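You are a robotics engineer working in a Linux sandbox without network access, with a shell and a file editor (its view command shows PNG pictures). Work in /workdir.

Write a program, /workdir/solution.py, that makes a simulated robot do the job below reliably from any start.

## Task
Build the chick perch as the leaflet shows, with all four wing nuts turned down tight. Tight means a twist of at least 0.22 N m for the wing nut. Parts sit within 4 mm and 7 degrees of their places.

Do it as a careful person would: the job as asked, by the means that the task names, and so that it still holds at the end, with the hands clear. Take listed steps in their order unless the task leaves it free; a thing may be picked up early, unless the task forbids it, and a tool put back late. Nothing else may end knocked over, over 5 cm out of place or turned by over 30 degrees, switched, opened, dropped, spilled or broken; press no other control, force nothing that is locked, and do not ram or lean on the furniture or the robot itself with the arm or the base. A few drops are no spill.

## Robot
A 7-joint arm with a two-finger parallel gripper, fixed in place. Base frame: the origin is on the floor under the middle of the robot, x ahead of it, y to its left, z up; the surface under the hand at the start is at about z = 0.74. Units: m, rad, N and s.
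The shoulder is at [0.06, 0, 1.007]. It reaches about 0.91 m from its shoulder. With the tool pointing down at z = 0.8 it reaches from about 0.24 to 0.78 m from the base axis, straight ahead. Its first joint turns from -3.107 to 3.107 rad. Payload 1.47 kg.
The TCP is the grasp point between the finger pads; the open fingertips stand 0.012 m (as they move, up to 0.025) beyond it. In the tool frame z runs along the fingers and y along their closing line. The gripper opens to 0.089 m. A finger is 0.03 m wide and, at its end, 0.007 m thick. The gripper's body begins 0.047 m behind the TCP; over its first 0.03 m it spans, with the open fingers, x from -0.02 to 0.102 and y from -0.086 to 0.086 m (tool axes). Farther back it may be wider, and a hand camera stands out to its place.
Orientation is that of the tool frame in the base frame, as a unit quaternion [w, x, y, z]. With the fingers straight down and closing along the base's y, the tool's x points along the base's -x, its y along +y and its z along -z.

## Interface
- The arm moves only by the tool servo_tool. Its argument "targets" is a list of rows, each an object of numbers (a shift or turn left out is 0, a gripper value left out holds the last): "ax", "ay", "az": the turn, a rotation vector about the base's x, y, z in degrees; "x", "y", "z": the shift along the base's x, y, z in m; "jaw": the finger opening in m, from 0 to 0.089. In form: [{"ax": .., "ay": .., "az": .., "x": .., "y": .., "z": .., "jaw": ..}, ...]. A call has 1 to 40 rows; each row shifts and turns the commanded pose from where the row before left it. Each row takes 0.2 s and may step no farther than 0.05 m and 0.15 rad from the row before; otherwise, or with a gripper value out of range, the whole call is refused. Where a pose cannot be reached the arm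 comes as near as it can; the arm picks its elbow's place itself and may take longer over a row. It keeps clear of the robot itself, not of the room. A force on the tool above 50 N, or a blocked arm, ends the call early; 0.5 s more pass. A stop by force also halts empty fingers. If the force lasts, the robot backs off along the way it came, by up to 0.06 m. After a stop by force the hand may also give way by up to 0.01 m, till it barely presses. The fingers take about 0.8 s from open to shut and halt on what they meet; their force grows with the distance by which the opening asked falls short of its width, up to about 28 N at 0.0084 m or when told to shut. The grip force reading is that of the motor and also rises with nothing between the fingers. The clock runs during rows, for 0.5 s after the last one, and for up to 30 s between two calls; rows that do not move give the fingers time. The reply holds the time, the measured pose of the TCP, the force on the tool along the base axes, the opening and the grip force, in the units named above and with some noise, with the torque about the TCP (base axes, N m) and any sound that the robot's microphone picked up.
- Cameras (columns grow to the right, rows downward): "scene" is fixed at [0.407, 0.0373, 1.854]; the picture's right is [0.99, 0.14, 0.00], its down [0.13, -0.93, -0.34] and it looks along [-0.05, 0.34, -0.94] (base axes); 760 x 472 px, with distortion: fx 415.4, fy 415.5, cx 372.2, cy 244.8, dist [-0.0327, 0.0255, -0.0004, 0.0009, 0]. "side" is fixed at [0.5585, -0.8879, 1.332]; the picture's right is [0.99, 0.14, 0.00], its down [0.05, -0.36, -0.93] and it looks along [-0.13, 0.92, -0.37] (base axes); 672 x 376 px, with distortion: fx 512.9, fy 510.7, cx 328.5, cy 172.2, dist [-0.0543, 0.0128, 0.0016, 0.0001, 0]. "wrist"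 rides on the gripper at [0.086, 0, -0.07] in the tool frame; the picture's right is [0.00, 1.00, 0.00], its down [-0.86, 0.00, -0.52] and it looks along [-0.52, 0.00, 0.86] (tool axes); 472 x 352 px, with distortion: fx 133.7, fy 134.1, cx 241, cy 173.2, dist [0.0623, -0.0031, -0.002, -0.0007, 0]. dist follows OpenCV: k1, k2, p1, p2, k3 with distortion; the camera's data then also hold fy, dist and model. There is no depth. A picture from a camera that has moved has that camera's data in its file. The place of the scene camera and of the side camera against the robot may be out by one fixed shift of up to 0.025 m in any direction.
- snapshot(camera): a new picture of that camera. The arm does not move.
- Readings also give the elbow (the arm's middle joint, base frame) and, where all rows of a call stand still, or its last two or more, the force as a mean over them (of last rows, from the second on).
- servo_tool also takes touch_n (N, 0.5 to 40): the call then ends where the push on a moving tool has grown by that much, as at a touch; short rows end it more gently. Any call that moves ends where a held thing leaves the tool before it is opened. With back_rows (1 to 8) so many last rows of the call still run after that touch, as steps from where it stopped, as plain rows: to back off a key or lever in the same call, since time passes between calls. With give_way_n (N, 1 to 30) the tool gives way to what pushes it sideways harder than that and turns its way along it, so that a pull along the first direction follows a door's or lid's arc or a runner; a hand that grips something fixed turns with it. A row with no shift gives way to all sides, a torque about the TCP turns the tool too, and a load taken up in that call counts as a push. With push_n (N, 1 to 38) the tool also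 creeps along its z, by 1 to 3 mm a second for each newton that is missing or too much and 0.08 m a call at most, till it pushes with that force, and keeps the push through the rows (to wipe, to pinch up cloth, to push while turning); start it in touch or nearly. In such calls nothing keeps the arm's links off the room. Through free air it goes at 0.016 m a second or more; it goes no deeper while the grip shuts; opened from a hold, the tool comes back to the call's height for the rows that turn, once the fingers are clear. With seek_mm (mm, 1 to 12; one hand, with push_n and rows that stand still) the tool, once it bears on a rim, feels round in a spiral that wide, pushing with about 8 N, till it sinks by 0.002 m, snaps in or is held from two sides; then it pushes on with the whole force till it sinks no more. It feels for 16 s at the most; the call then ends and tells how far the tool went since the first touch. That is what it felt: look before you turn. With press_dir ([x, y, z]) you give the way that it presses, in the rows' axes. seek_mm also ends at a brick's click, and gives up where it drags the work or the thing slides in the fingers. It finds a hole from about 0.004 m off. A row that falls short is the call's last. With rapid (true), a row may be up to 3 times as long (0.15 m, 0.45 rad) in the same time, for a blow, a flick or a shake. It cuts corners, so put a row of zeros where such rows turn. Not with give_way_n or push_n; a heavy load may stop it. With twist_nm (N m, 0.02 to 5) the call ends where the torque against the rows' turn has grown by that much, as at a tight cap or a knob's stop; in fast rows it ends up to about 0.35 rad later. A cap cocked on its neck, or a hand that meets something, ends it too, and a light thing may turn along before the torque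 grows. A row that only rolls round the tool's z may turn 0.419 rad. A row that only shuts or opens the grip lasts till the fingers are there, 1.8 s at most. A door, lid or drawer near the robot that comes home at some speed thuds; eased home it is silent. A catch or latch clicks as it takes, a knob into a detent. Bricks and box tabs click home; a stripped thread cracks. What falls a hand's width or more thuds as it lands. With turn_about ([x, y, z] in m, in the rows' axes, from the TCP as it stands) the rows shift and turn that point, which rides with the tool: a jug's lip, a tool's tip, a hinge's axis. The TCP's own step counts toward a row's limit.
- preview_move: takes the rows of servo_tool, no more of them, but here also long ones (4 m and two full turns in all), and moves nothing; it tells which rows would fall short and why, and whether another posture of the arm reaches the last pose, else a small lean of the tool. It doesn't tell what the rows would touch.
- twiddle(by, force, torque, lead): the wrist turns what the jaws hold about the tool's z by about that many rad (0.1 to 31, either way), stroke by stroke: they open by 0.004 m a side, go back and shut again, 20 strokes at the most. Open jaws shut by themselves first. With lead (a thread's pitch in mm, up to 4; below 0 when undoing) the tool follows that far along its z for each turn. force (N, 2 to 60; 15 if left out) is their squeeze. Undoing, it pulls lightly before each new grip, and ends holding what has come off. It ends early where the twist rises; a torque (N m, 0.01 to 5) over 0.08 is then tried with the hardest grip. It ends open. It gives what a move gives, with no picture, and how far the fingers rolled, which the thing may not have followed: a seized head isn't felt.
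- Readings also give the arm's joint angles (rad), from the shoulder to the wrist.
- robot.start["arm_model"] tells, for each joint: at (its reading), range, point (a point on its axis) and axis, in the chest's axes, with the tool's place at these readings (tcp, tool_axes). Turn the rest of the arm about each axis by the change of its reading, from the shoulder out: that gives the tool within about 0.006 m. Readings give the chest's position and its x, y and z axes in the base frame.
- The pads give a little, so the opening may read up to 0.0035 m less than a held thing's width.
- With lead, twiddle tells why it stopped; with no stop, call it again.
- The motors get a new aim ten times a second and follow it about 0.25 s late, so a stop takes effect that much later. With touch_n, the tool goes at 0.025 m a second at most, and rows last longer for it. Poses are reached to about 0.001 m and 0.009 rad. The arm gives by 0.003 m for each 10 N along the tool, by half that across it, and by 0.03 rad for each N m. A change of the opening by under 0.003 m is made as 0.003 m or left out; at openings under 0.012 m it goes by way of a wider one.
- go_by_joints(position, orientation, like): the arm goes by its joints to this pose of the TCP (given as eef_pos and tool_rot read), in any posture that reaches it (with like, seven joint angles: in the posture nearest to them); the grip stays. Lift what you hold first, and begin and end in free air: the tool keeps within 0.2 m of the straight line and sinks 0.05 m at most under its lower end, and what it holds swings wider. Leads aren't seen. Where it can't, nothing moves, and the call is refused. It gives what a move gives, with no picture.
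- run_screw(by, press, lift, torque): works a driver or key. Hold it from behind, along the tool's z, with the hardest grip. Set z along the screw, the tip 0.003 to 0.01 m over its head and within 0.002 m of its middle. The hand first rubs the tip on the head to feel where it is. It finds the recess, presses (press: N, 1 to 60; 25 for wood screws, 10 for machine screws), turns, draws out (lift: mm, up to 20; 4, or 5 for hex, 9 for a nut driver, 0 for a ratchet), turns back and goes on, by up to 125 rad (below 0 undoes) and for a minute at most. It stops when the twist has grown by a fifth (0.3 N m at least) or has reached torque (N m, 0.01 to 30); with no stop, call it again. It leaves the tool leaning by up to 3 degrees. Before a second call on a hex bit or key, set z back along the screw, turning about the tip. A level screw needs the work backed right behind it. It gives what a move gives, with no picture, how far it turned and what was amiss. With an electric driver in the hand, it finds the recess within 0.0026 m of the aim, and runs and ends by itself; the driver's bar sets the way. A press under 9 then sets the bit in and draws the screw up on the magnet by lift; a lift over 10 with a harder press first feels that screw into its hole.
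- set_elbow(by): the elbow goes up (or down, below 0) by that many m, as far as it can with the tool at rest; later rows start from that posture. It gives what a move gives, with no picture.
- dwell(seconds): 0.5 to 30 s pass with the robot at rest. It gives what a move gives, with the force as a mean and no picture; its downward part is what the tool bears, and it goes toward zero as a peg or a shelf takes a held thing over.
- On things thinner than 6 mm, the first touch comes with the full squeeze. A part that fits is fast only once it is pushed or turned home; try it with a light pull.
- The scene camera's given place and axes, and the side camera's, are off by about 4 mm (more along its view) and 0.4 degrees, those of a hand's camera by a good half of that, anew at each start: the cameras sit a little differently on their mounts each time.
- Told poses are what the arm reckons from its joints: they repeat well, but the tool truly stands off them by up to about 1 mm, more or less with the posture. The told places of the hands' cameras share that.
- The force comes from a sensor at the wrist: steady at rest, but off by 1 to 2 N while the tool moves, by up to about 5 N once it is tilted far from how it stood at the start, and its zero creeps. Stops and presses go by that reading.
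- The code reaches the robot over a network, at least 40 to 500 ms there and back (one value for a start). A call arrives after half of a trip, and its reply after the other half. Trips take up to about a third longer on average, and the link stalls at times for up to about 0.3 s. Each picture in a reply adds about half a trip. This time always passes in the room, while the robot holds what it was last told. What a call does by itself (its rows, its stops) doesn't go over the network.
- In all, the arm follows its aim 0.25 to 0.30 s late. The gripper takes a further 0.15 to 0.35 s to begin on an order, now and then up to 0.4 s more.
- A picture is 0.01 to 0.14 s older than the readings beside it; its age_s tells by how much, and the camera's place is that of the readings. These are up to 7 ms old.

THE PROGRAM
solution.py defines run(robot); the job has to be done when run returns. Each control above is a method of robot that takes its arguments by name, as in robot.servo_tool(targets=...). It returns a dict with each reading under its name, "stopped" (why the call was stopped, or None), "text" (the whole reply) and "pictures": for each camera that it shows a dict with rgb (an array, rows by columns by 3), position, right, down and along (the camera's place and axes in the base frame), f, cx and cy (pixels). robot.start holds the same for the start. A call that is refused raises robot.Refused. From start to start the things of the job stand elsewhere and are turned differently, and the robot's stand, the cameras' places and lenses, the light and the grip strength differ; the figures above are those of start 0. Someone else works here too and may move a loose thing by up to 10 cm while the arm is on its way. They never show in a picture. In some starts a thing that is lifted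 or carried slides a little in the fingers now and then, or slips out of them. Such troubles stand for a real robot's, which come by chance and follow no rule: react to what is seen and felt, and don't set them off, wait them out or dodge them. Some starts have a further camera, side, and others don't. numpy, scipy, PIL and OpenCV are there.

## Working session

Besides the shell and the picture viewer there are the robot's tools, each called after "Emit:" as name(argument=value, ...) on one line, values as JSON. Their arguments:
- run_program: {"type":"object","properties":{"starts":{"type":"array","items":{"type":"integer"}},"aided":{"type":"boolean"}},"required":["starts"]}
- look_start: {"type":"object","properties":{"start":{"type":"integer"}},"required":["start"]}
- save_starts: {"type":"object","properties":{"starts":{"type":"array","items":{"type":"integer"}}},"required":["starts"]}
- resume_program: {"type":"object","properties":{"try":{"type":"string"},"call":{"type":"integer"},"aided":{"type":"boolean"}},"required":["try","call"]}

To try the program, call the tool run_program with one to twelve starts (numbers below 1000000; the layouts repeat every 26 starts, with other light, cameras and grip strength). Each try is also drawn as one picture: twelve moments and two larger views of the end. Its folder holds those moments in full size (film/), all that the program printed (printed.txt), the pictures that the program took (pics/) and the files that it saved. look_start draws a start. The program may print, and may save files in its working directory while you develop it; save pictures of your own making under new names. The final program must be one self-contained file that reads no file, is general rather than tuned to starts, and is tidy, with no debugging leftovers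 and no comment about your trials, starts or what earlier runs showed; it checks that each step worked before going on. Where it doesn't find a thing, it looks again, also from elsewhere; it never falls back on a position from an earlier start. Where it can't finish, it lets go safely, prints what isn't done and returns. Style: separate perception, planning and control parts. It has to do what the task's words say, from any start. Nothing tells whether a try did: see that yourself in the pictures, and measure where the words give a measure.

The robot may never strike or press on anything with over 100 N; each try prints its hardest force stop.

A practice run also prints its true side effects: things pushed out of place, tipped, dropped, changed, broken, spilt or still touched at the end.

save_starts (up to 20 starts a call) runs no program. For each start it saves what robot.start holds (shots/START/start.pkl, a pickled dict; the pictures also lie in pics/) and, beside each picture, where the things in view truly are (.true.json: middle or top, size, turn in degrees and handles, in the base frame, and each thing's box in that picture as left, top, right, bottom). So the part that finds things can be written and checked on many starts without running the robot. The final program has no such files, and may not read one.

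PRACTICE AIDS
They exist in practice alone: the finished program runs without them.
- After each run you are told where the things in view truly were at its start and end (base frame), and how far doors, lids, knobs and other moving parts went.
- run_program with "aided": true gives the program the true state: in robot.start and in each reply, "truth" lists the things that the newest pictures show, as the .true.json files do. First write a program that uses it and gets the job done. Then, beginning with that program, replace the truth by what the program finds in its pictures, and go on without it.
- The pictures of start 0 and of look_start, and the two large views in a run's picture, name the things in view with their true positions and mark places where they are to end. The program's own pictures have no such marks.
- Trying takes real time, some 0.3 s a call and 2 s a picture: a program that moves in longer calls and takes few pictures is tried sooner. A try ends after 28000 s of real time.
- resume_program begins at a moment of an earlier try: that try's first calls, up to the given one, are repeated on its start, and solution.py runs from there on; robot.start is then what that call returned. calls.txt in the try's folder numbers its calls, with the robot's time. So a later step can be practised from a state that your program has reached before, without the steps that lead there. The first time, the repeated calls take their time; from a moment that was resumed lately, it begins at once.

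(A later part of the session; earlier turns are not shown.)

View /workdir/v/a.png

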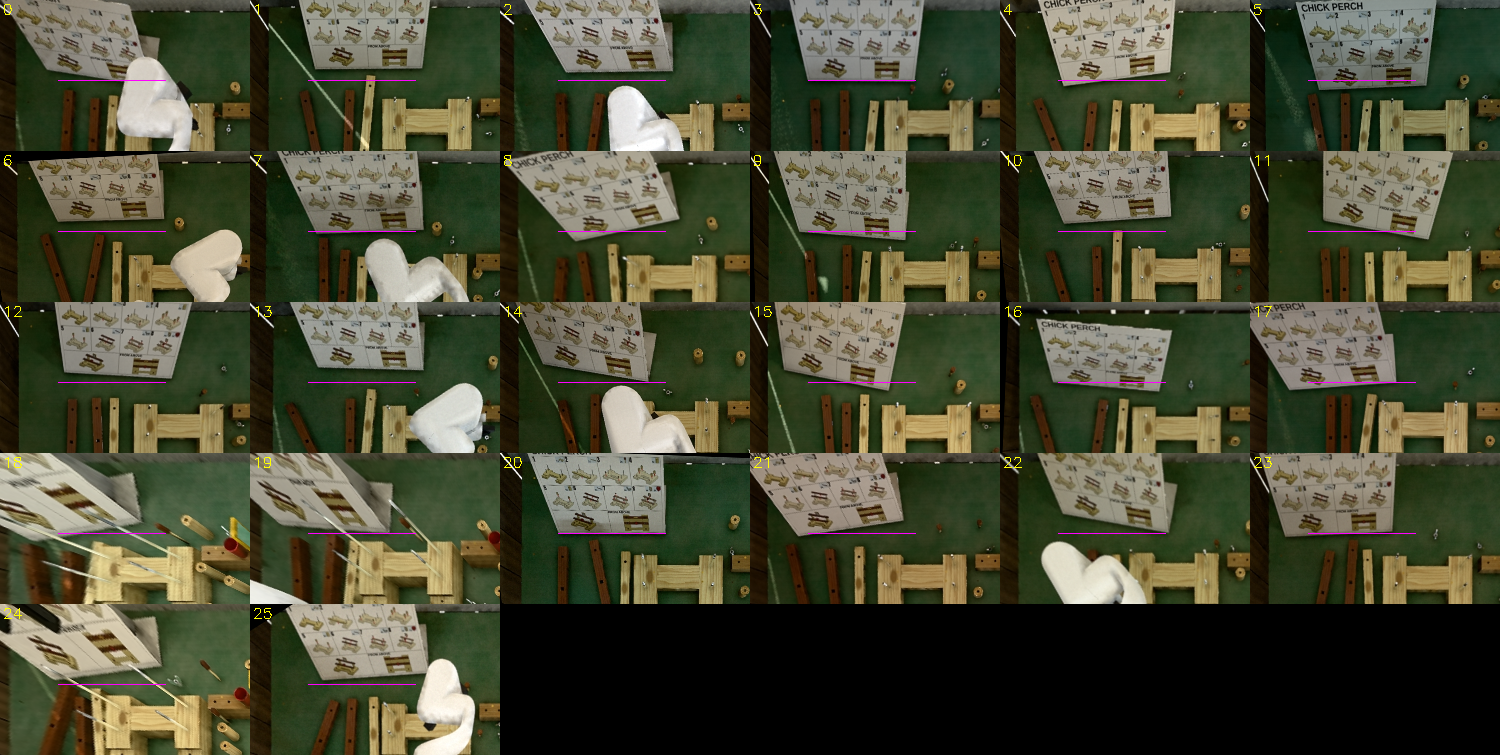

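```bash
cd /workdir; ls; ls dev dev/src; wc -l dev/src/*; cat dev/build.sh; cat dev/src/a_geometry.py
```

```text
dev
pics
runs
shots
solution.py
start0
v
dev:
build.sh
cal.pkl
core0.py
ev1.py
ev2.py
geo1.py
geo2.py
geo3.py
p1.npy
sol.py
src
t.py
util.py
vis.py
xlib.py

dev/src:
a_geometry.py
b_models.py
c_perception.py
collect.py
  105 dev/src/a_geometry.py
  224 dev/src/b_models.py
  211 dev/src/c_perception.py
   38 dev/src/collect.py
  578 total
#!/bin/bash
cd /workdir/dev; cat src/[a-z]_*.py > sol.py
"""Builds the chick perch with one arm and the camera on its hand.

The parts of this file: geometry, models (kit and hand), perception, planning, control, the job.
Poses are 4 x 4 matrices in the robot's base frame; units are m, rad and N.
"""
from collections import namedtuple

import cv2
import numpy as np
from scipy import ndimage
from scipy.spatial.transform import Rotation

# ======================================================================================
# Geometry
# ======================================================================================

TABLE = 0.74
SHOULDER = np.array([0.06, 0.0, 1.007])
UP = np.array([0.0, 0.0, 1.0])
DEG = np.pi / 180
inv = np.linalg.inv
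norm = np.linalg.norm


def shift(x=0.0, y=0.0, z=0.0):
    pose = np.eye(4)
    pose[:3, 3] = x, y, z
    return pose


def turn(x=0.0, y=0.0, z=0.0):
    """The pose turned by a rotation vector."""
    pose = np.eye(4)
    pose[:3, :3] = cv2.Rodrigues(np.array([x, y, z], float))[0]
    return pose


def nudge(step):
    """The pose given by three shifts and a rotation vector."""
    return shift(*step[:3]) @ turn(*step[3:])


def apply(pose, points):
    return np.asarray(points) @ pose[:3, :3].T + pose[:3, 3]


def place_of(pose):
    return pose[:3, 3]


def yaw_of(pose):
    return np.arctan2(pose[1, 0], pose[0, 0])


def lean_of(pose):
    """The angle between a pose's z axis and the vertical."""
    return np.arccos(np.clip(pose[2, 2], -1, 1))


def turn_between(start, end):
    return Rotation.from_matrix(end[:3, :3] @ start[:3, :3].T).as_rotvec()


def turned_about(pose, point, rotation):
    """The pose turned about a point by a rotation vector in the base's axes."""
    return shift(*point) @ turn(*rotation) @ shift(*-np.asarray(point)) @ pose


def standing(x, y, yaw=0.0, z=TABLE):
    return shift(x, y, z) @ turn(z=yaw)


def azimuth(point):
    return np.arctan2(point[1] - SHOULDER[1], point[0] - SHOULDER[0])


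def hand_down(point, heading, tilt=0.0):
    """A tool pose with the fingers down and the camera towards heading; tilt raises the camera."""
    return standing(point[0], point[1], heading, point[2]) @ turn(y=-tilt) @ turn(x=np.pi)


def to_polar(tool):
    """A tool pose as radius, azimuth, height, roll from the outward direction and two leans."""
    point = place_of(tool)
    local = turn(z=-azimuth(point)) @ tool
    axis = np.cross(-UP, local[:3, 2])
    lean = axis * np.arccos(np.clip(-local[2, 2], -1, 1)) / max(norm(axis), 1e-9)
    roll = yaw_of(turn(*-lean) @ local)
    return np.array([norm((point - SHOULDER)[:2]), azimuth(point), point[2], roll, lean[0], lean[1]])


def from_polar(polar):
    radius, bearing, height, roll, lean_x, lean_y = polar
    return (standing(SHOULDER[0], SHOULDER[1], bearing, height) @ shift(radius)
            @ turn(lean_x, lean_y) @ turn(z=roll) @ turn(x=np.pi))


def line(start, end, step=0.03, swing=0.12):
    """Evenly spaced poses on the straight way, without its start."""
    way, rotation = place_of(end) - place_of(start), turn_between(start, end)
    count = int(max(1, np.ceil(norm(way) / step), np.ceil(norm(rotation) / swing)))
    return [shift(*way * part) @ turned_about(start, place_of(start), rotation * part)
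            for part in np.arange(1, count + 1) / count]
```

```bash
cd /workdir; cat dev/src/b_models.py
```

```text
# ======================================================================================
# Models: the kit and the hand
# ======================================================================================

Solid = namedtuple("Solid", "middle half round")
Patch = namedtuple("Patch", "height cue region")


def block(xs, ys, zs, round=False):
    low, high = np.min([xs, ys, zs], axis=1), np.max([xs, ys, zs], axis=1)
    return Solid((low + high) / 2, (high - low) / 2, round)


def distance_to(solid, points, grounded=False):
    """Signed distance of points from a solid; a grounded one reaches down without end."""
    offset = points - solid.middle
    over = np.abs(offset) - solid.half
    if grounded:
        over[..., 2] = offset[..., 2] - solid.half[2]
    if solid.round:
        over = np.stack([np.hypot(offset[..., 0], offset[..., 1]) - solid.half[0], over[..., 2]], -1)
    return norm(np.maximum(over, 0), axis=-1) + np.minimum(over.max(-1), 0)


def skin(solid, spacing):
    """Points all over a solid's surface."""
    grid = np.stack(np.meshgrid(*[np.linspace(-1, 1, int(np.ceil(2 * half / spacing)) + 1)
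                                  for half in solid.half]), -1).reshape(-1, 3)
    grid = grid[np.abs(grid).max(1) == 1]
    if solid.round:
        grid[:, :2] *= (np.abs(grid[:, :2]).max(1) / np.maximum(norm(grid[:, :2], axis=1), 1e-9))[:, None]
    return solid.middle + grid * solid.half


def circle(radius):
    """Outward and tangent unit vectors round a level circle."""
    angles = np.linspace(0, 2 * np.pi, int(max(12, radius / 0.0003)), endpoint=False)
    outward = np.stack([np.cos(angles), np.sin(angles), 0 * angles], 1)
    return outward, np.cross(UP, outward)


class Shape:
    """A kind of thing, with its foot at z = 0.

    blocks are boxes, lathes are (x, y, [(radius, z), ...]) from the bottom up, holes are (x, y, z, radius).
    patches tell how it looks from above, and period is the turn after which it looks the same (0: round).
    """

    def __init__(self, name, blocks=(), lathes=(), holes=(), patches=(), period=0.0):
        self.name, self.lathes, self.patches, self.period = name, lathes, patches, period
        self.solids = list(blocks)
        for x, y, profile in lathes:
            for (r0, z0), (r1, z1) in zip(profile, profile[1:]):
                if z1 > z0:
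                    radius = (r0 + r1) / 2
                    self.solids.append(block((x - radius, x + radius), (y - radius, y + radius), (z0, z1), True))
        self.skin = np.vstack([skin(solid, 0.008) for solid in self.solids])
        self.height = self.skin[:, 2].max()
        self.radius = norm(self.skin[:, :2], axis=1).max()
        self.creases = [edge for solid in blocks for edge in self.block_edges(solid)]
        for x, y, z, radius in holes:
            outward, tangent = circle(radius)
            self.creases.append(np.hstack([[x, y, z] + radius * outward, tangent, 0 * outward + UP]))

    def holds(self, points):
        return np.min([distance_to(solid, points) for solid in self.solids], axis=0) < 0

    def block_edges(self, solid):
        for axis in range(3):
            along, side, other = np.roll(np.eye(3), -axis, axis=0)
            count = int(max(2, solid.half[axis] / 0.0015))
            steps = ((np.arange(count) + 0.5) / count * 2 - 1)[:, None]
            for first in (side, -side):
                for second in (other, -other):
                    points = solid.middle + (first + second + steps * along) * solid.half
                    seam = self.holds(points + 2e-4 * (first - second)) | self.holds(points + 2e-4 * (second - first))
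                    yield np.hstack([points, 0 * points + along, 0 * points + 0.3 * (first + second)])[~seam]

    def outline(self, eye):
        """Rows of point, tangent and outward vector for the edges that may show from eye."""
        edges = list(self.creases)
        for x, y, profile in self.lathes:
            seen = eye - [x, y, 0]
            closed = np.array([(0, profile[0][1]), *profile, (0, profile[-1][1])], float)
            normals = np.diff(closed, axis=0)[:, ::-1] * [1, -1]
            normals /= norm(normals, axis=1, keepdims=True)
            for (radius, z), below, above in zip(profile, normals, normals[1:]):
                outward, tangent = circle(radius)
                points = radius * outward + z * UP
                facing = [((seen - points) * (n[0] * outward + n[1] * UP)).sum(1) > 0 for n in (below, above)]
                shows = (facing[0] != facing[1]) | (facing[0] & (below @ above < 0.5))
                edges.append(np.hstack([points + [x, y, 0], tangent, outward])[shows])
            for (r0, z0), (r1, z1) in zip(profile, profile[1:]):
                cosine = (r0 + (r1 - r0) * (seen[2] - z0) / (z1 - z0)) / norm(seen[:2]) if z1 > z0 else 1
                if abs(cosine) < 1:
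                    count = int(max(1, (z1 - z0) / 0.002))
                    steps = (np.arange(count)[:, None] + 0.5) / count
                    for angle in np.arctan2(seen[1], seen[0]) + np.arccos(cosine) * np.array([-1, 1]):
                        outward = np.array([np.cos(angle), np.sin(angle), 0])
                        way = (r1 - r0) * outward + (z1 - z0) * UP
                        points = [x, y, z0] + r0 * outward + steps * way
                        edges.append(np.hstack([points, 0 * points + way / norm(way), 0 * points + outward]))
        return np.vstack(edges)


def band(inner, outer):
    return lambda x, y: (np.hypot(x, y) >= inner) & (np.hypot(x, y) < outer)


def strips(x_near, x_far, y_near, y_far):
    """A rectangle with its mirror images about both axes."""
    return lambda x, y: (abs(x) >= x_near) & (abs(x) < x_far) & (abs(y) >= y_near) & (abs(y) < y_far)


def area(x_low, x_high, y_far):
    return lambda x, y: (x > x_low) & (x < x_high) & (abs(y) < y_far)


HOLE_Y = 0.125                          # bolts, peg holes and rail holes lie this far from the middle
NOTCH_X, FRONT_X, REAR_X = -0.085, 0.0, 0.085
NOTCH_Z, RUNNER_Z = 0.030, 0.038
RAIL_Z, SPACER_Z = 0.019, 0.045
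BOLT_TOP = {FRONT_X: 0.1078, REAR_X: 0.1528}
STUB = 0.0165                           # of the cup and the mirror
PEG_HEAD = 0.037                        # the head begins this far above the peg's tip


def rail(name, cue, holes):
    return Shape(name, [block((-0.165, 0.165), (-0.017, 0.017), (0, RAIL_Z))], period=np.pi,
                 holes=[(x, 0, RAIL_Z, 0.004) for x in holes],
                 patches=[Patch(RAIL_Z, cue, strips(0, 0.11, 0, 0.013)),
                          Patch(RAIL_Z, cue, strips(0.135, 0.16, 0, 0.013)),
                          Patch(RAIL_Z, "no " + cue, strips(0, 0.16, 0.021, 0.027)),
                          Patch(RAIL_Z, "no " + cue, strips(0.17, 0.18, 0, 0.013))])


BASE = Shape(
    "base", period=2 * np.pi,
    blocks=[block(xs, (side * 0.0805, side * 0.1695), (0, top)) for side in (-1, 1)
            for xs, top in (((-0.125, -0.103), RUNNER_Z), ((-0.103, -0.067), NOTCH_Z), ((-0.067, 0.125), RUNNER_Z))]
    + [block((-0.002, 0.087), (-0.0805, 0.0805), (0, RUNNER_Z))],
    lathes=[(x, y, [(0.003, RUNNER_Z), (0.003, top)]) for x, top in BOLT_TOP.items() for y in (-HOLE_Y, HOLE_Y)],
    holes=[(NOTCH_X, y, NOTCH_Z, 0.004) for y in (-HOLE_Y, HOLE_Y)],
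    patches=[Patch(RUNNER_Z, "pale", strips(0, 0.12, 0.085, 0.165)),
             Patch(RUNNER_Z, "pale", area(0.003, 0.082, 0.08)),
             Patch(RUNNER_Z, "no pale", area(-0.125, -0.008, 0.075)),
             Patch(RUNNER_Z, "no pale", area(0.093, 0.125, 0.075)),
             Patch(RUNNER_Z, "no pale", strips(0.13, 0.15, 0.085, 0.165))])
PALE_RAIL = rail("pale rail", "pale", (-HOLE_Y, HOLE_Y))
STAINED_RAIL = rail("stained rail", "stain", (-HOLE_Y, HOLE_Y))
SPACER = Shape(
    "spacer", lathes=[(0, 0, [(0.0175, 0), (0.0175, SPACER_Z)])], holes=[(0, 0, SPACER_Z, 0.0046)],
    patches=[Patch(SPACER_Z, "pale", band(0.007, 0.0155)), Patch(SPACER_Z, "no pale", band(0, 0.0035)),
             Patch(SPACER_Z, "no pale", band(0.021, 0.026))])
PEG = Shape(
    "peg", lathes=[(0, 0, [(0.004, 0), (0.004, PEG_HEAD), (0.0075, PEG_HEAD), (0.0095, 0.043), (0.0095, 0.049),
                           (0.0075, 0.055)])],
    patches=[Patch(0.051, "stain", band(0, 0.007)), Patch(0.051, "no stain", band(0.012, 0.017))])
NUT = Shape(
    "wing nut", period=np.pi, lathes=[(0, 0, [(0.009, 0), (0.007, 0.01)])],
    blocks=[block((side * 0.007, side * 0.0195), (-0.002, 0.002), (0.004, 0.021)) for side in (-1, 1)],
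    patches=[Patch(0.0097, "shine", band(0.0042, 0.0066)), Patch(0.0097, "no shine", band(0, 0.0025)),
             Patch(0.0097, "cloth", strips(0, 0.006, 0.0095, 0.014)),
             Patch(0.0185, "shine", strips(0.01, 0.018, 0, 0.0018)),
             Patch(0.0185, "no shine", strips(0.01, 0.02, 0.0035, 0.007))])
CUP = Shape(
    "cup", blocks=[block((-0.005, 0.005), (-0.005, 0.005), (0, STUB))],
    lathes=[(0, 0, [(0.019, STUB), (0.0203, 0.025), (0.0217, 0.034), (0.023, 0.043)])],
    patches=[Patch(0.04, "red", band(0, 0.02)), Patch(0.04, "no red", band(0.026, 0.032))])
MIRROR = Shape(
    "mirror", period=np.pi,
    blocks=[block((-0.028, 0.028), (-0.006, 0.006), (STUB, 0.087)), block((-0.005, 0.005), (-0.005, 0.005), (0, STUB))],
    patches=[Patch(0.087, "yellow", strips(0, 0.025, 0, 0.004)), Patch(0.087, "no yellow", strips(0, 0.025, 0.009, 0.015)),
             Patch(0.087, "no yellow", strips(0.031, 0.037, 0, 0.005))])
HOLDER = Shape("holder", [block((-0.026, 0.026), (-0.1, 0.138), (0, 0.04))])     # about the cup's socket
LEAFLET = Shape("leaflet", [block((0.225 + 0.025 * step, 0.5), (0.035, 0.475), (0, 0.045 * (step + 1)))
                            for step in range(6)])                               # about the base's middle
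SOCKET_Z = 0.023                        # the cup's and the mirror's foot in the holder

WIDE_OPEN = 0.089
CAMERA_X = 0.085                        # how far the camera stands out along the tool's x


def fingertip(gap):
    """How far the fingertips stand beyond the TCP; the fingers swing on a parallel linkage."""
    return np.sqrt(0.055 ** 2 - (gap / 2 - 0.009035) ** 2) - 0.02984


def finger_solids(gap):
    tip, face = fingertip(gap), gap / 2
    solids = []
    for side in (-1, 1):
        for half_x, inner, outer, near, far in ((0.016, 0, 0.0068, 0, 0.043), (0.009, 0, 0.0135, 0.009, 0.043),
                                                (0.009, -0.003, 0.026, 0.043, 0.056),
                                                (0.009, 0.005, 0.0415, 0.056, 0.08)):
            solids.append(block((-half_x, half_x), (side * (face + inner), side * (face + outer)),
                                (tip - near, tip - far)))
    return solids


BODY_SKIN = np.vstack([skin(solid, spacing) for solid, spacing in (
    (block((-0.03, 0.03), (-0.054, 0.054), (-0.047, -0.07)), 0.008),
    (block((-0.038, 0.038), (-0.054, 0.054), (-0.07, -0.15)), 0.02),
    (block((-0.06, -0.036), (-0.016, 0.016), (-0.083, -0.122)), 0.013),
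    (block((0.072, 0.107), (-0.013, 0.013), (-0.064, -0.1)), 0.012),
    (block((0.035, 0.075), (-0.013, 0.013), (-0.085, -0.125)), 0.02),
    (block((-0.05, 0.05), (-0.05, 0.05), (-0.15, -0.3), True), 0.035))])


def hand_skin(gap):
    return np.vstack([BODY_SKIN] + [skin(solid, 0.007) for solid in finger_solids(gap)])


class Thing:
    """One thing in the room. It is loose until it has been built in."""

    def __init__(self, shape, pose, loose=False):
        self.shape, self.pose, self.loose = shape, pose, loose

    @property
    def place(self):
        return place_of(self.pose)
```

```bash
cd /workdir; cat dev/src/c_perception.py
```

```text
# ======================================================================================
# Perception
# ======================================================================================

Sighting = namedtuple("Sighting", "pose score")


def ramp(values, zero, one):
    return np.clip((values - zero) / (one - zero), 0, 1)


def sample(image, pixels, how=cv2.INTER_LINEAR):
    pixels = pixels.astype(np.float32)
    return cv2.remap(image, pixels[..., 0], pixels[..., 1], how, borderMode=cv2.BORDER_CONSTANT)


class View:
    """One picture of the hand's camera; mount corrects the camera's told place."""

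    BODY_ROW = 268                      # below this row the gripper's body fills the picture

    def __init__(self, picture, tool, gap, mount):
        self.image = cv2.GaussianBlur(np.asarray(picture["rgb"], np.float32), (0, 0), 0.6)
        self.focal = np.array([picture["f"], picture["fy"]])
        self.centre = np.array([picture["cx"], picture["cy"]])
        self.dist = np.array(picture["dist"], float)
        axes = np.stack([picture["right"], picture["down"], picture["along"]], 1)
        self.told = shift(*picture["position"])
        self.told[:3, :3] = Rotation.from_matrix(axes).as_matrix()
        self.camera = self.told @ mount
        self.tool = tool
        self.free = self.beside_hand(gap)
        self.cues = self.read_colours()

    def project(self, points, camera=None):
        camera = self.camera if camera is None else camera
        local = (points - place_of(camera)) @ camera[:3, :3]
        x, y = (local[..., axis] / np.maximum(local[..., 2], 1e-3) for axis in (0, 1))
        k1, k2, p1, p2 = self.dist[:4]
        square = np.minimum(x * x + y * y, 6)
        gain = 1 + k1 * square + k2 * square ** 2
        return np.stack([x * gain + 2 * p1 * x * y + p2 * (square + 2 * x * x),
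                         y * gain + 2 * p2 * x * y + p1 * (square + 2 * y * y)], -1) * self.focal + self.centre

    def beside_hand(self, gap):
        """1 where the picture shows the room and 0 where it shows the hand."""
        hand = np.zeros(self.image.shape[:2], np.uint8)
        for solid in finger_solids(gap):
            corners = self.project(apply(self.tool, skin(solid, 0.02)))
            cv2.fillConvexPoly(hand, cv2.convexHull(np.round(corners).astype(np.int32)), 1)
        hand[self.BODY_ROW:], hand[:3], hand[:, :3], hand[:, -3:] = 1, 1, 1, 1
        return 1 - cv2.dilate(hand, np.ones((5, 5), np.uint8))

    def read_colours(self):
        """How much each pixel looks like each material, judged against the table's green."""
        log = np.log(self.image + 4)
        colour = np.dstack([log[..., 0] - log[..., 1], log[..., 2] - log[..., 1], log[..., 1]])
        green = (colour[..., 0] < -0.15) & (colour[..., 1] < -0.08) & (self.image[..., 1] > 20) & (self.free > 0)
        red, blue, light = np.moveaxis(colour - np.median(colour[green if green.any() else self.free > 0], 0), 2, 0)
        ruddy = red - 0.3 * light
        cues = {"cloth": ramp(red, 0.3, 0.12),
                "pale": ramp(red, 0.2, 0.35) * ramp(ruddy, 0.7, 0.5) * ramp(light, -0.2, 0.3),
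                "stain": ramp(ruddy, 0.5, 0.75) * ramp(red, 0.4, 0.55),
                "red": ramp(ruddy, 0.9, 1.3),
                "yellow": ramp(blue, -0.45, -0.8) * ramp(light, -0.1, 0.3) * ramp(red, 0.2, 0.35),
                "shine": ramp(red + light, 0.0, 1.2) * ramp(red - 0.5 * blue, 0.5, 0.3)}
        return {name: np.round(255 * cue).astype(np.uint8) for name, cue in cues.items()}

    def find_edges(self, points, tangents, reach):
        """For points on a model's edges: the picture's edge within reach pixels, its normal and its contrast."""
        pixels = self.project(points)
        along = self.project(points + 1e-4 * tangents) - pixels
        along /= norm(along, axis=1, keepdims=True) + 1e-12
        across = along[:, ::-1] * [-1, 1]
        offsets = np.arange(-reach - 1.5, reach + 1.51, 0.5)
        lines = pixels[:, None] + offsets[:, None] * across[:, None]
        profile = sum(sample(self.image, lines + side * along[:, None], cv2.INTER_CUBIC) for side in (-0.7, 0.7)) / 2
        change = profile[:, 2:] - profile[:, :-2]
        slope, offsets = norm(change, axis=2), offsets[1:-1]
        peaks = (slope[:, 1:-1] >= slope[:, :-2]) & (slope[:, 1:-1] >= slope[:, 2:])
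        best = np.argmax(peaks * slope[:, 1:-1] * np.exp(-0.5 * (offsets[1:-1] / reach) ** 2), 1) + 1
        rows = np.arange(len(points))
        before, top, after = (slope[rows, best + step] for step in (-1, 0, 1))
        found = offsets[best] + np.clip(0.25 * (after - before) / np.maximum(2 * top - before - after, 1e-6), -1, 1)
        found += 0.15 * np.sign(change[rows, best].sum(1))          # blur spreads the brighter side
        contrast = top * peaks[rows, best - 1] / (norm(profile[rows, best + 1], axis=1) + 60)
        return pixels + found[:, None] * across, across, contrast


def from_above(views, cue, height, xs, ys):
    """A cue mapped onto a level plane, each spot taken from the views that look most steeply down on it."""
    total, weights = np.zeros((2, len(ys), len(xs)), np.float32)
    for view in views:
        eye = place_of(view.camera) - height * UP
        columns, rows = (np.flatnonzero(abs(axis - at) < 1.1 * eye[2]) for axis, at in ((xs, eye[0]), (ys, eye[1])))
        if len(columns) and len(rows):
            x, y = np.meshgrid(xs[columns], ys[rows])
            pixels = view.project(np.dstack([x, y, 0 * x + height]))
            square = (x - eye[0]) ** 2 + (y - eye[1]) ** 2 + eye[2] ** 2
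            weight = sample(view.free, pixels, cv2.INTER_NEAREST) * (eye[2] ** 2 / square) ** 6 / square
            total[np.ix_(rows, columns)] += weight * sample(view.cues[cue], pixels) / 255
            weights[np.ix_(rows, columns)] += weight
    return total / np.maximum(weights, 1e-9)


def spot(shape, views, middle, span, foot=TABLE, cell=0.002, most=1):
    """The places within span of middle that look most like a standing shape, the likeliest first."""
    margin = int((shape.radius + 0.018) / cell)
    steps = np.arange(-int(span / cell) - margin, int(span / cell) + margin + 1) * cell
    xs, ys = middle[0] + steps, middle[1] + steps
    maps = {key: from_above(views, key[1], foot + key[0], xs, ys)
            for key in {(patch.height, patch.cue.split()[-1]) for patch in shape.patches}}
    x, y = np.meshgrid(*[np.arange(-margin, margin + 1) * cell] * 2)
    best, yaws = np.zeros((2, len(steps) - 2 * margin, len(steps) - 2 * margin))
    for yaw in np.arange(0, max(shape.period, 1e-6), np.clip(2.5 * cell / shape.radius, 2 * DEG, 12 * DEG)):
        along, across = x * np.cos(yaw) + y * np.sin(yaw), y * np.cos(yaw) - x * np.sin(yaw)
        score = 1
        for patch in shape.patches:
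            region = patch.region(along, across).astype(np.float32)
            share = cv2.matchTemplate(maps[patch.height, patch.cue.split()[-1]], region / region.sum(), cv2.TM_CCORR)
            score = score * (1 - share if patch.cue.startswith("no ") else share)
        yaws[score > best] = yaw
        best = np.maximum(best, score)
    sightings = []
    smooth = cv2.GaussianBlur(best, (0, 0), 1.5)
    rows, columns = np.nonzero(smooth == ndimage.maximum_filter(smooth, int(0.015 / cell) | 1))
    for index in np.argsort(-smooth[rows, columns])[:most]:
        row, column = rows[index], columns[index]
        pose = standing(xs[column + margin], ys[row + margin], yaws[row, column], foot)
        sightings.append(Sighting(pose, best[max(row - 1, 0):row + 2, max(column - 1, 0):column + 2].max()))
    return sightings


def hidden(points, eye, things):
    """Which of the points cannot be seen from eye for the things in between."""
    covered = np.zeros(len(points), bool)
    for shape, pose in things:
        start = apply(inv(pose), points)
        way = apply(inv(pose), eye) - start
        way[abs(way) < 1e-9] = 1e-9
        for solid in shape.solids:
            near, far = (solid.middle - solid.half - start) / way, (solid.middle + solid.half - start) / way
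            enter, leave = np.minimum(near, far).max(1), np.maximum(near, far).min(1)
            if solid.round:
                offset, square = (start - solid.middle)[:, :2], (way[:, :2] ** 2).sum(1)
                closest = -(offset * way[:, :2]).sum(1) / square
                miss = ((offset + closest[:, None] * way[:, :2]) ** 2).sum(1)
                half = np.sqrt(np.maximum(solid.half[0] ** 2 - miss, 0) / square)
                enter, leave = np.maximum(enter, closest - half), np.minimum(leave, closest + half)
            covered |= np.maximum(enter, 0) < np.minimum(leave, 1)
    return covered


def match_edges(shape, pose, view, others, reach):
    """The shape's edge points that show in a view, with the picture's edges next to them."""
    eye = place_of(view.camera)
    outline = shape.outline(apply(inv(pose), eye))
    points = apply(pose, outline[:, :3])
    tangents, outward = outline[:, 3:6] @ pose[:3, :3].T, outline[:, 6:] @ pose[:3, :3].T
    shows = (sample(view.free, view.project(points)[None], cv2.INTER_NEAREST)[0] > 0) & (points[:, 2] > TABLE + 0.005)
    shows &= ((points - eye) @ view.camera[:3, 2] > 0.03) & (norm((points - eye)[:, :2], axis=1) < 0.26)
    shows[shows] = ~hidden((points + 0.001 * outward)[shows], eye, [(shape, pose), *others])
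    return (points[shows], *view.find_edges(points[shows], tangents[shows], reach)) if shows.any() else None


def fit(shape, pose, views, things, spread, reaches=(4, 3, 2, 1.5), pivot=None, calibrate=False):
    """Moves a pose until the shape's edges lie on the pictures' edges.

    spread is how far the pose may be out, as three shifts and three turns about pivot (by default its own frame).
    Gives a Sighting, whose score is the share of the outline that was matched.
    With calibrate, the camera's mount is fitted too and the views are corrected.
    """
    pivot = pose if pivot is None else pivot
    others = [(thing.shape, thing.pose) for thing in things
              if norm((thing.place - place_of(pose))[:2]) < thing.shape.radius + shape.radius + 0.1]
    spread = np.array([*spread, *([0.004] * 3 + [0.01] * 3 if calibrate else [])]) + 1e-7
    values, score = np.zeros(len(spread)), 0.0

    def motion(trial):
        return pivot @ nudge(trial[:6]) @ inv(pivot)

    def misses(trial, view, points, edges, normals):
        camera = view.told @ nudge(trial[6:]) if calibrate else view.camera
        return ((view.project(apply(motion(trial), points), camera) - edges) * normals).sum(1)

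    for reach in reaches:
        rows = []
        for view in views:
            match = match_edges(shape, motion(values) @ pose, view, others, reach)
            if match:
                seen = (view, apply(inv(motion(values)), match[0]), match[1], match[2])
                miss = misses(values, *seen)
                slopes = [(misses(values + step, *seen) - miss) / 1e-6 for step in 1e-6 * np.eye(len(values))]
                rows.append(np.stack([miss, match[3], *slopes], 1))
        if not rows:
            return Sighting(pose, 0.0)
        rows = np.vstack(rows)
        miss, strength, slopes = rows[:, 0], np.clip(rows[:, 1] / 0.12, 0, 1) ** 2, rows[:, 2:]
        step = np.zeros(len(values))
        for _ in range(6):
            weights = strength / (1 + ((miss + slopes @ step) / (0.35 * reach)) ** 2) ** 2
            step = -np.linalg.solve(slopes.T @ (slopes * weights[:, None]) + np.diag(spread ** -2),
                                    slopes.T @ (weights * miss) + values / spread ** 2)
        values += step
        score = np.mean(strength * (abs(miss + slopes @ step) < 0.7))
        if calibrate:
            for view in views:
                view.camera = view.told @ nudge(values[6:])
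    return Sighting(motion(values) @ pose, score)
```

```bash
cd /workdir; cat dev/util.py dev/vis.py dev/ev1.py dev/ev2.py; cat dev/src/collect.py 2>/dev/null || cat dev/collect.py
```

```text
import pickle,cv2,json,numpy as np,glob,os
def load(s): return pickle.load(open(f'/workdir/shots/{s}/start.pkl','rb'))
def truth(s):
    th={}
    for c in ('scene','side','wrist'):
        for t in json.load(open(f'/workdir/shots/{s}/pics/000_{c}.true.json'))['things']:
            th[(t['name'],tuple(t['centre']))]=t
    return list(th.values())
def loadpic(path):
    p=json.load(open(path.replace('.png','.json')))
    p['rgb']=cv2.imread(path)[:,:,::-1].copy()
    for k in ('position','right','down','along','dist'): p[k]=np.array(p[k],float)
    return p
def proj(p,X):
    X=np.asarray(X,float)-p['position']
    z=X@p['along']; x=X@p['right']/z; y=X@p['down']/z
    k1,k2,p1,p2,k3=p['dist']; r2=x*x+y*y
    g=1+k1*r2+k2*r2*r2+k3*r2**3
    xd=x*g+2*p1*x*y+p2*(r2+2*x*x); yd=y*g+p1*(r2+2*y*y)+2*p2*x*y
    return np.stack([p['f']*xd+p['cx'],p['fy']*yd+p['cy']],-1)
def ray(p,uv):
    uv=np.asarray(uv,float).reshape(-1,1,2)
    K=np.array([[p['f'],0,p['cx']],[0,p['fy'],p['cy']],[0,0,1]])
    n=cv2.undistortPointsIter(uv,K,np.array(p['dist'],float),None,None,(3,50,1e-9)).reshape(-1,2)
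    d=n[:,:1]*p['right']+n[:,1:]*p['down']+p['along']
    return d/np.linalg.norm(d,axis=1,keepdims=True)
def onz(p,uv,z):
    d=ray(p,uv); return p['position']+d*((z-p['position'][2])/d[:,2:3])
def ortho(p,z,x0,x1,y0,y1,res):
    xs=np.arange(x1,x0,-res); ys=np.arange(y1,y0,-res)
    X,Y=np.meshgrid(xs,ys,indexing='ij')
    uv=proj(p,np.stack([X,Y,np.full_like(X,z)],-1)).astype(np.float32)
    return cv2.remap(p['rgb'],uv[...,0],uv[...,1],cv2.INTER_CUBIC)
def save(name,rgb,s=1):
    if s!=1: rgb=cv2.resize(rgb,None,fx=s,fy=s,interpolation=cv2.INTER_CUBIC)
    cv2.imwrite('/workdir/v/'+name+'.png',rgb[:,:,::-1])
def tri(obs):
    A=np.zeros((3,3));b=np.zeros(3)
    for p,uv in obs:
        d=ray(p,uv)[0]; M=np.eye(3)-np.outer(d,d); A+=M; b+=M@p['position']
    X=np.linalg.solve(A,b)
    return X,[float(np.linalg.norm(proj(p,X)-uv)) for p,uv in obs]
def basepose(s):
    c=[t for t in truth(s%26) if t['name']=='treat cup'][0]; a=np.radians(c['yaw']+90)
    R=np.array([[np.cos(a),-np.sin(a),0],[np.sin(a),np.cos(a),0],[0,0,1]])
    t=np.array(c['centre'])-R@[0.1,-0.35,0]; t[2]=0
    return R,t
def survey(s):
    f=sorted(glob.glob(f'/workdir/runs/01[89]_start{s}/views.pkl'))[-1]
    views,B,tr=pickle.load(open(f,'rb'))
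    for tag,T,p in views:
        p['rgb']=cv2.imdecode(p['rgb'],1)
        for k in ('position','right','down','along','dist'): p[k]=np.array(p[k],float)
    return views,B,tr
SS=[6,0,11,19,28,35,44,65,76,101,121]
from util import survey,SS,save,loadpic
from sol import *
import pickle
def mosaic(V,z,B,xr,yr,cell):
    for v in V:
        for k in range(3): v.cues['c%d'%k]=np.clip(v.image[...,k],0,255).astype(np.uint8)
    c=apply(B,[np.mean(xr),np.mean(yr),0]); R=np.hypot(xr[1]-xr[0],yr[1]-yr[0])/2; st=np.arange(-R,R,cell)
    im=np.dstack([from_above(V,'c%d'%k,z,c[0]+st,c[1]+st) for k in range(3)])*255
    X,Y=np.meshgrid(np.arange(xr[1],xr[0],-cell),np.arange(yr[1],yr[0],-cell),indexing='ij'); P=apply(B,np.dstack([X,Y,0*X]))
    return np.clip(sample(im.astype(np.float32),(P[...,:2]-c[:2]+R)/cell)*1.3,0,255).astype(np.uint8)
def crop(v,P,w=60,s=5,pts=None):
    c=v.project(np.array(P))-w/2
    im=cv2.warpAffine(np.clip(v.image*1.3,0,255).astype(np.uint8),np.array([[s,0,-c[0]*s],[0,s,-c[1]*s]],float),(w*s,w*s),flags=cv2.INTER_CUBIC)
    if pts is not None:
        for u in v.project(pts): cv2.circle(im,tuple(((u-c)*s).round().astype(int)),1,(255,0,255),-1)
    return im
def grid(ims,n):
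    while len(ims)%n: ims.append(ims[0]*0)
    return np.vstack([np.hstack(ims[i:i+n]) for i in range(0,len(ims),n)])
from util import survey,SS,save
from sol import *
import time,pickle
np.set_printoptions(precision=2,suppress=True,linewidth=200)
out={}
for s in SS:
    t0=time.time(); D,B,tr=survey(s)
    V=[View(p,T,0.089,np.eye(4)) for tag,T,p in D]; t1=time.time()
    c=spot(BASE,V[:5],[0.35,0.2],0.55,cell=0.005,most=2); t2=time.time()
    e=inv(B)@c[0].pose
    f=fit(BASE,c[0].pose,V[:5],[],[.01,.01,0,0,0,.05],(5,4,3,2))
    f=fit(BASE,f.pose,V[5:],[],[.01,.01,.001,0,0,.05],(5,4,3,2,1.5,1.5),calibrate=True); t3=time.time()
    m=inv(V[5].told)@V[5].camera; e2=inv(B)@f.pose
    g=fit(BASE,f.pose,V[5:11],[],[.01,.01,.001,0,0,.05],(5,4,3,2,1.5,1.5),calibrate=True); m2=inv(V[5].told)@V[5].camera
    print(s,np.array([k.score for k in c]),place_of(e)[:2]*1e3,round(yaw_of(e)/DEG,1),'fit',round(f.score,2),place_of(e2)*1e3,round(yaw_of(e2)/DEG,2),'mount',place_of(m)*1e3,turn_between(np.eye(4),m)/DEG,'d',(place_of(m2)-place_of(m))*1e3,turn_between(m,m2)/DEG,np.array([t1-t0,t2-t1,t3-t2]))
    out[s]=(m,f.pose)
pickle.dump(out,open('cal.pkl','wb'))
from util import survey,SS,save
from sol import *
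import time,pickle
np.set_printoptions(precision=2,suppress=True,linewidth=220)
cal=pickle.load(open('cal.pkl','rb'))
N={'pale rail':(PALE_RAIL,1),'stained rail':(STAINED_RAIL,2),'round spacer':(SPACER,6),'wooden peg':(PEG,2),'wing nut':(NUT,4),'treat cup':(CUP,1),'small mirror':(MIRROR,1)}
res={n:[] for n in N}
for s in SS:
    D,B,tr=survey(s); m,Bf=cal[s]
    V=[View(p,T,0.089,m) for tag,T,p in D][5:]
    for n,(sh,k) in N.items():
        t0=time.time(); foot=TABLE+(SOCKET_Z if sh in (CUP,MIRROR) else 0)
        c=spot(sh,V,place_of(Bf),0.7,foot,cell=0.003 if 'rail' in n else 0.0015 if sh is NUT else 0.002,most=k+12)
        T=[np.array(t['centre']) for t in tr if t['name']==n]
        keep=[]
        for q in c:
            if all(norm(place_of(q.pose)-place_of(o.pose))>0.03 for o in keep): keep.append(q)
        err=[min(norm((place_of(q.pose)-t)[:2]) for t in T)*1e3 for q in keep]
        good=[q.score for q,e in zip(keep,err) if e<7]; bad=[(q.score,apply(inv(B),place_of(q.pose))[:2]) for q,e in zip(keep,err) if e>=7]
        if sh is NUT: good.append(bad.pop(0)[0])
        res[n].append(f"{s}:{len(good)} {min(good+[9]):.2f}/{bad[0][0]:.2f} e{max([e for e in err if e<7]+[0]):.0f}"+(str(bad[0][1]) if bad[0][0]>0.6*min(good+[9]) else ''))
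    print(round(time.time()-t0,1),end=' ')
print()
for n in N: print(n,' | '.join(res[n]))
import pickle
def take(r):
    w,x,y,z=r['tool_rot']; T=np.eye(4); T[:3,:3]=Rotation.from_quat([x,y,z,w]).as_matrix(); T[:3,3]=r['eef_pos']; return T
def run(robot):
    T=take(robot.start); views=[]
    def follow(path,**kw):
        nonlocal T
        dense=[];last=T
        for p in path: dense+=line(last,p,0.045,0.14); last=p
        for i in range(0,len(dense),40):
            rows=[];last=T
            for p in dense[i:i+40]:
                d=place_of(p)-place_of(last); w=turn_between(last,p)/DEG; last=p
                rows.append(dict(x=d[0],y=d[1],z=d[2],ax=w[0],ay=w[1],az=w[2],jaw=0.089))
            r=robot.servo_tool(targets=rows); T=take(r)
        if norm(place_of(T)-place_of(path[-1]))>0.003: print('short',r['text'][-400:])
    def go(G):
        a,b=to_polar(T),to_polar(G); n=int(max(1,np.ceil(abs(b-a)/[0.04,0.06,0.04,0.11,0.1,0.1]).max()))
        follow([from_polar(a+(b-a)*k/n) for k in range(1,n+1)])
    def snap(tag):
        r=robot.snapshot(camera='wrist'); p=r['pictures']['wrist']; p['rgb']=cv2.imencode('.png',p['rgb'])[1]; views.append((tag,T,p))
    follow([shift(z=1.09-T[2,3])@T])
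    G=from_polar([0.40,azimuth(place_of(T)),1.09,0,0,0]); from_q=Rotation.from_matrix(G[:3,:3]).as_quat()
    r=robot.go_by_joints(position=list(place_of(G)),orientation=[from_q[3],*from_q[:3]],like=[azimuth(place_of(T)),-0.2,0,1.9,0,1.4,0]); T=take(r)
    azs=[-30,0,30,60,90]
    for az in (azs if azimuth(place_of(T))<0.5 else azs[::-1]):
        go(from_polar([0.42,az*DEG,1.09,0,0,-15*DEG])); snap('high')
    c=[t for t in robot.start['truth'] if t['name']=='treat cup'][0]
    B=standing(c['centre'][0],c['centre'][1],(c['yaw']+90)*DEG)@shift(-0.1,0.35)
    az=azimuth(place_of(B))
    for roll,tilt in ((-140,0),(-70,0),(0,-15),(0,25),(70,0),(140,0)):
        go(hand_down(place_of(B)+[0,0,0.2],az+roll*DEG,tilt*DEG)); snap('cal')
    for j,y in enumerate((0.44,0.27,0.05,-0.15,-0.32,-0.49)):
        for x in (-0.13,0.03,0.2)[::(1,-1)[j%2]]:
            if y>0.1 and x>0.1: x=0.12
            p=apply(B,[x,y,0.19]); r=min(norm((p-SHOULDER)[:2])-0.06,0.66)
            go(from_polar([max(r,0.27),azimuth(p),0.93,0,0,0])); snap('low')
    pickle.dump((views,B,robot.start['truth']),open('views.pkl','wb'))
```

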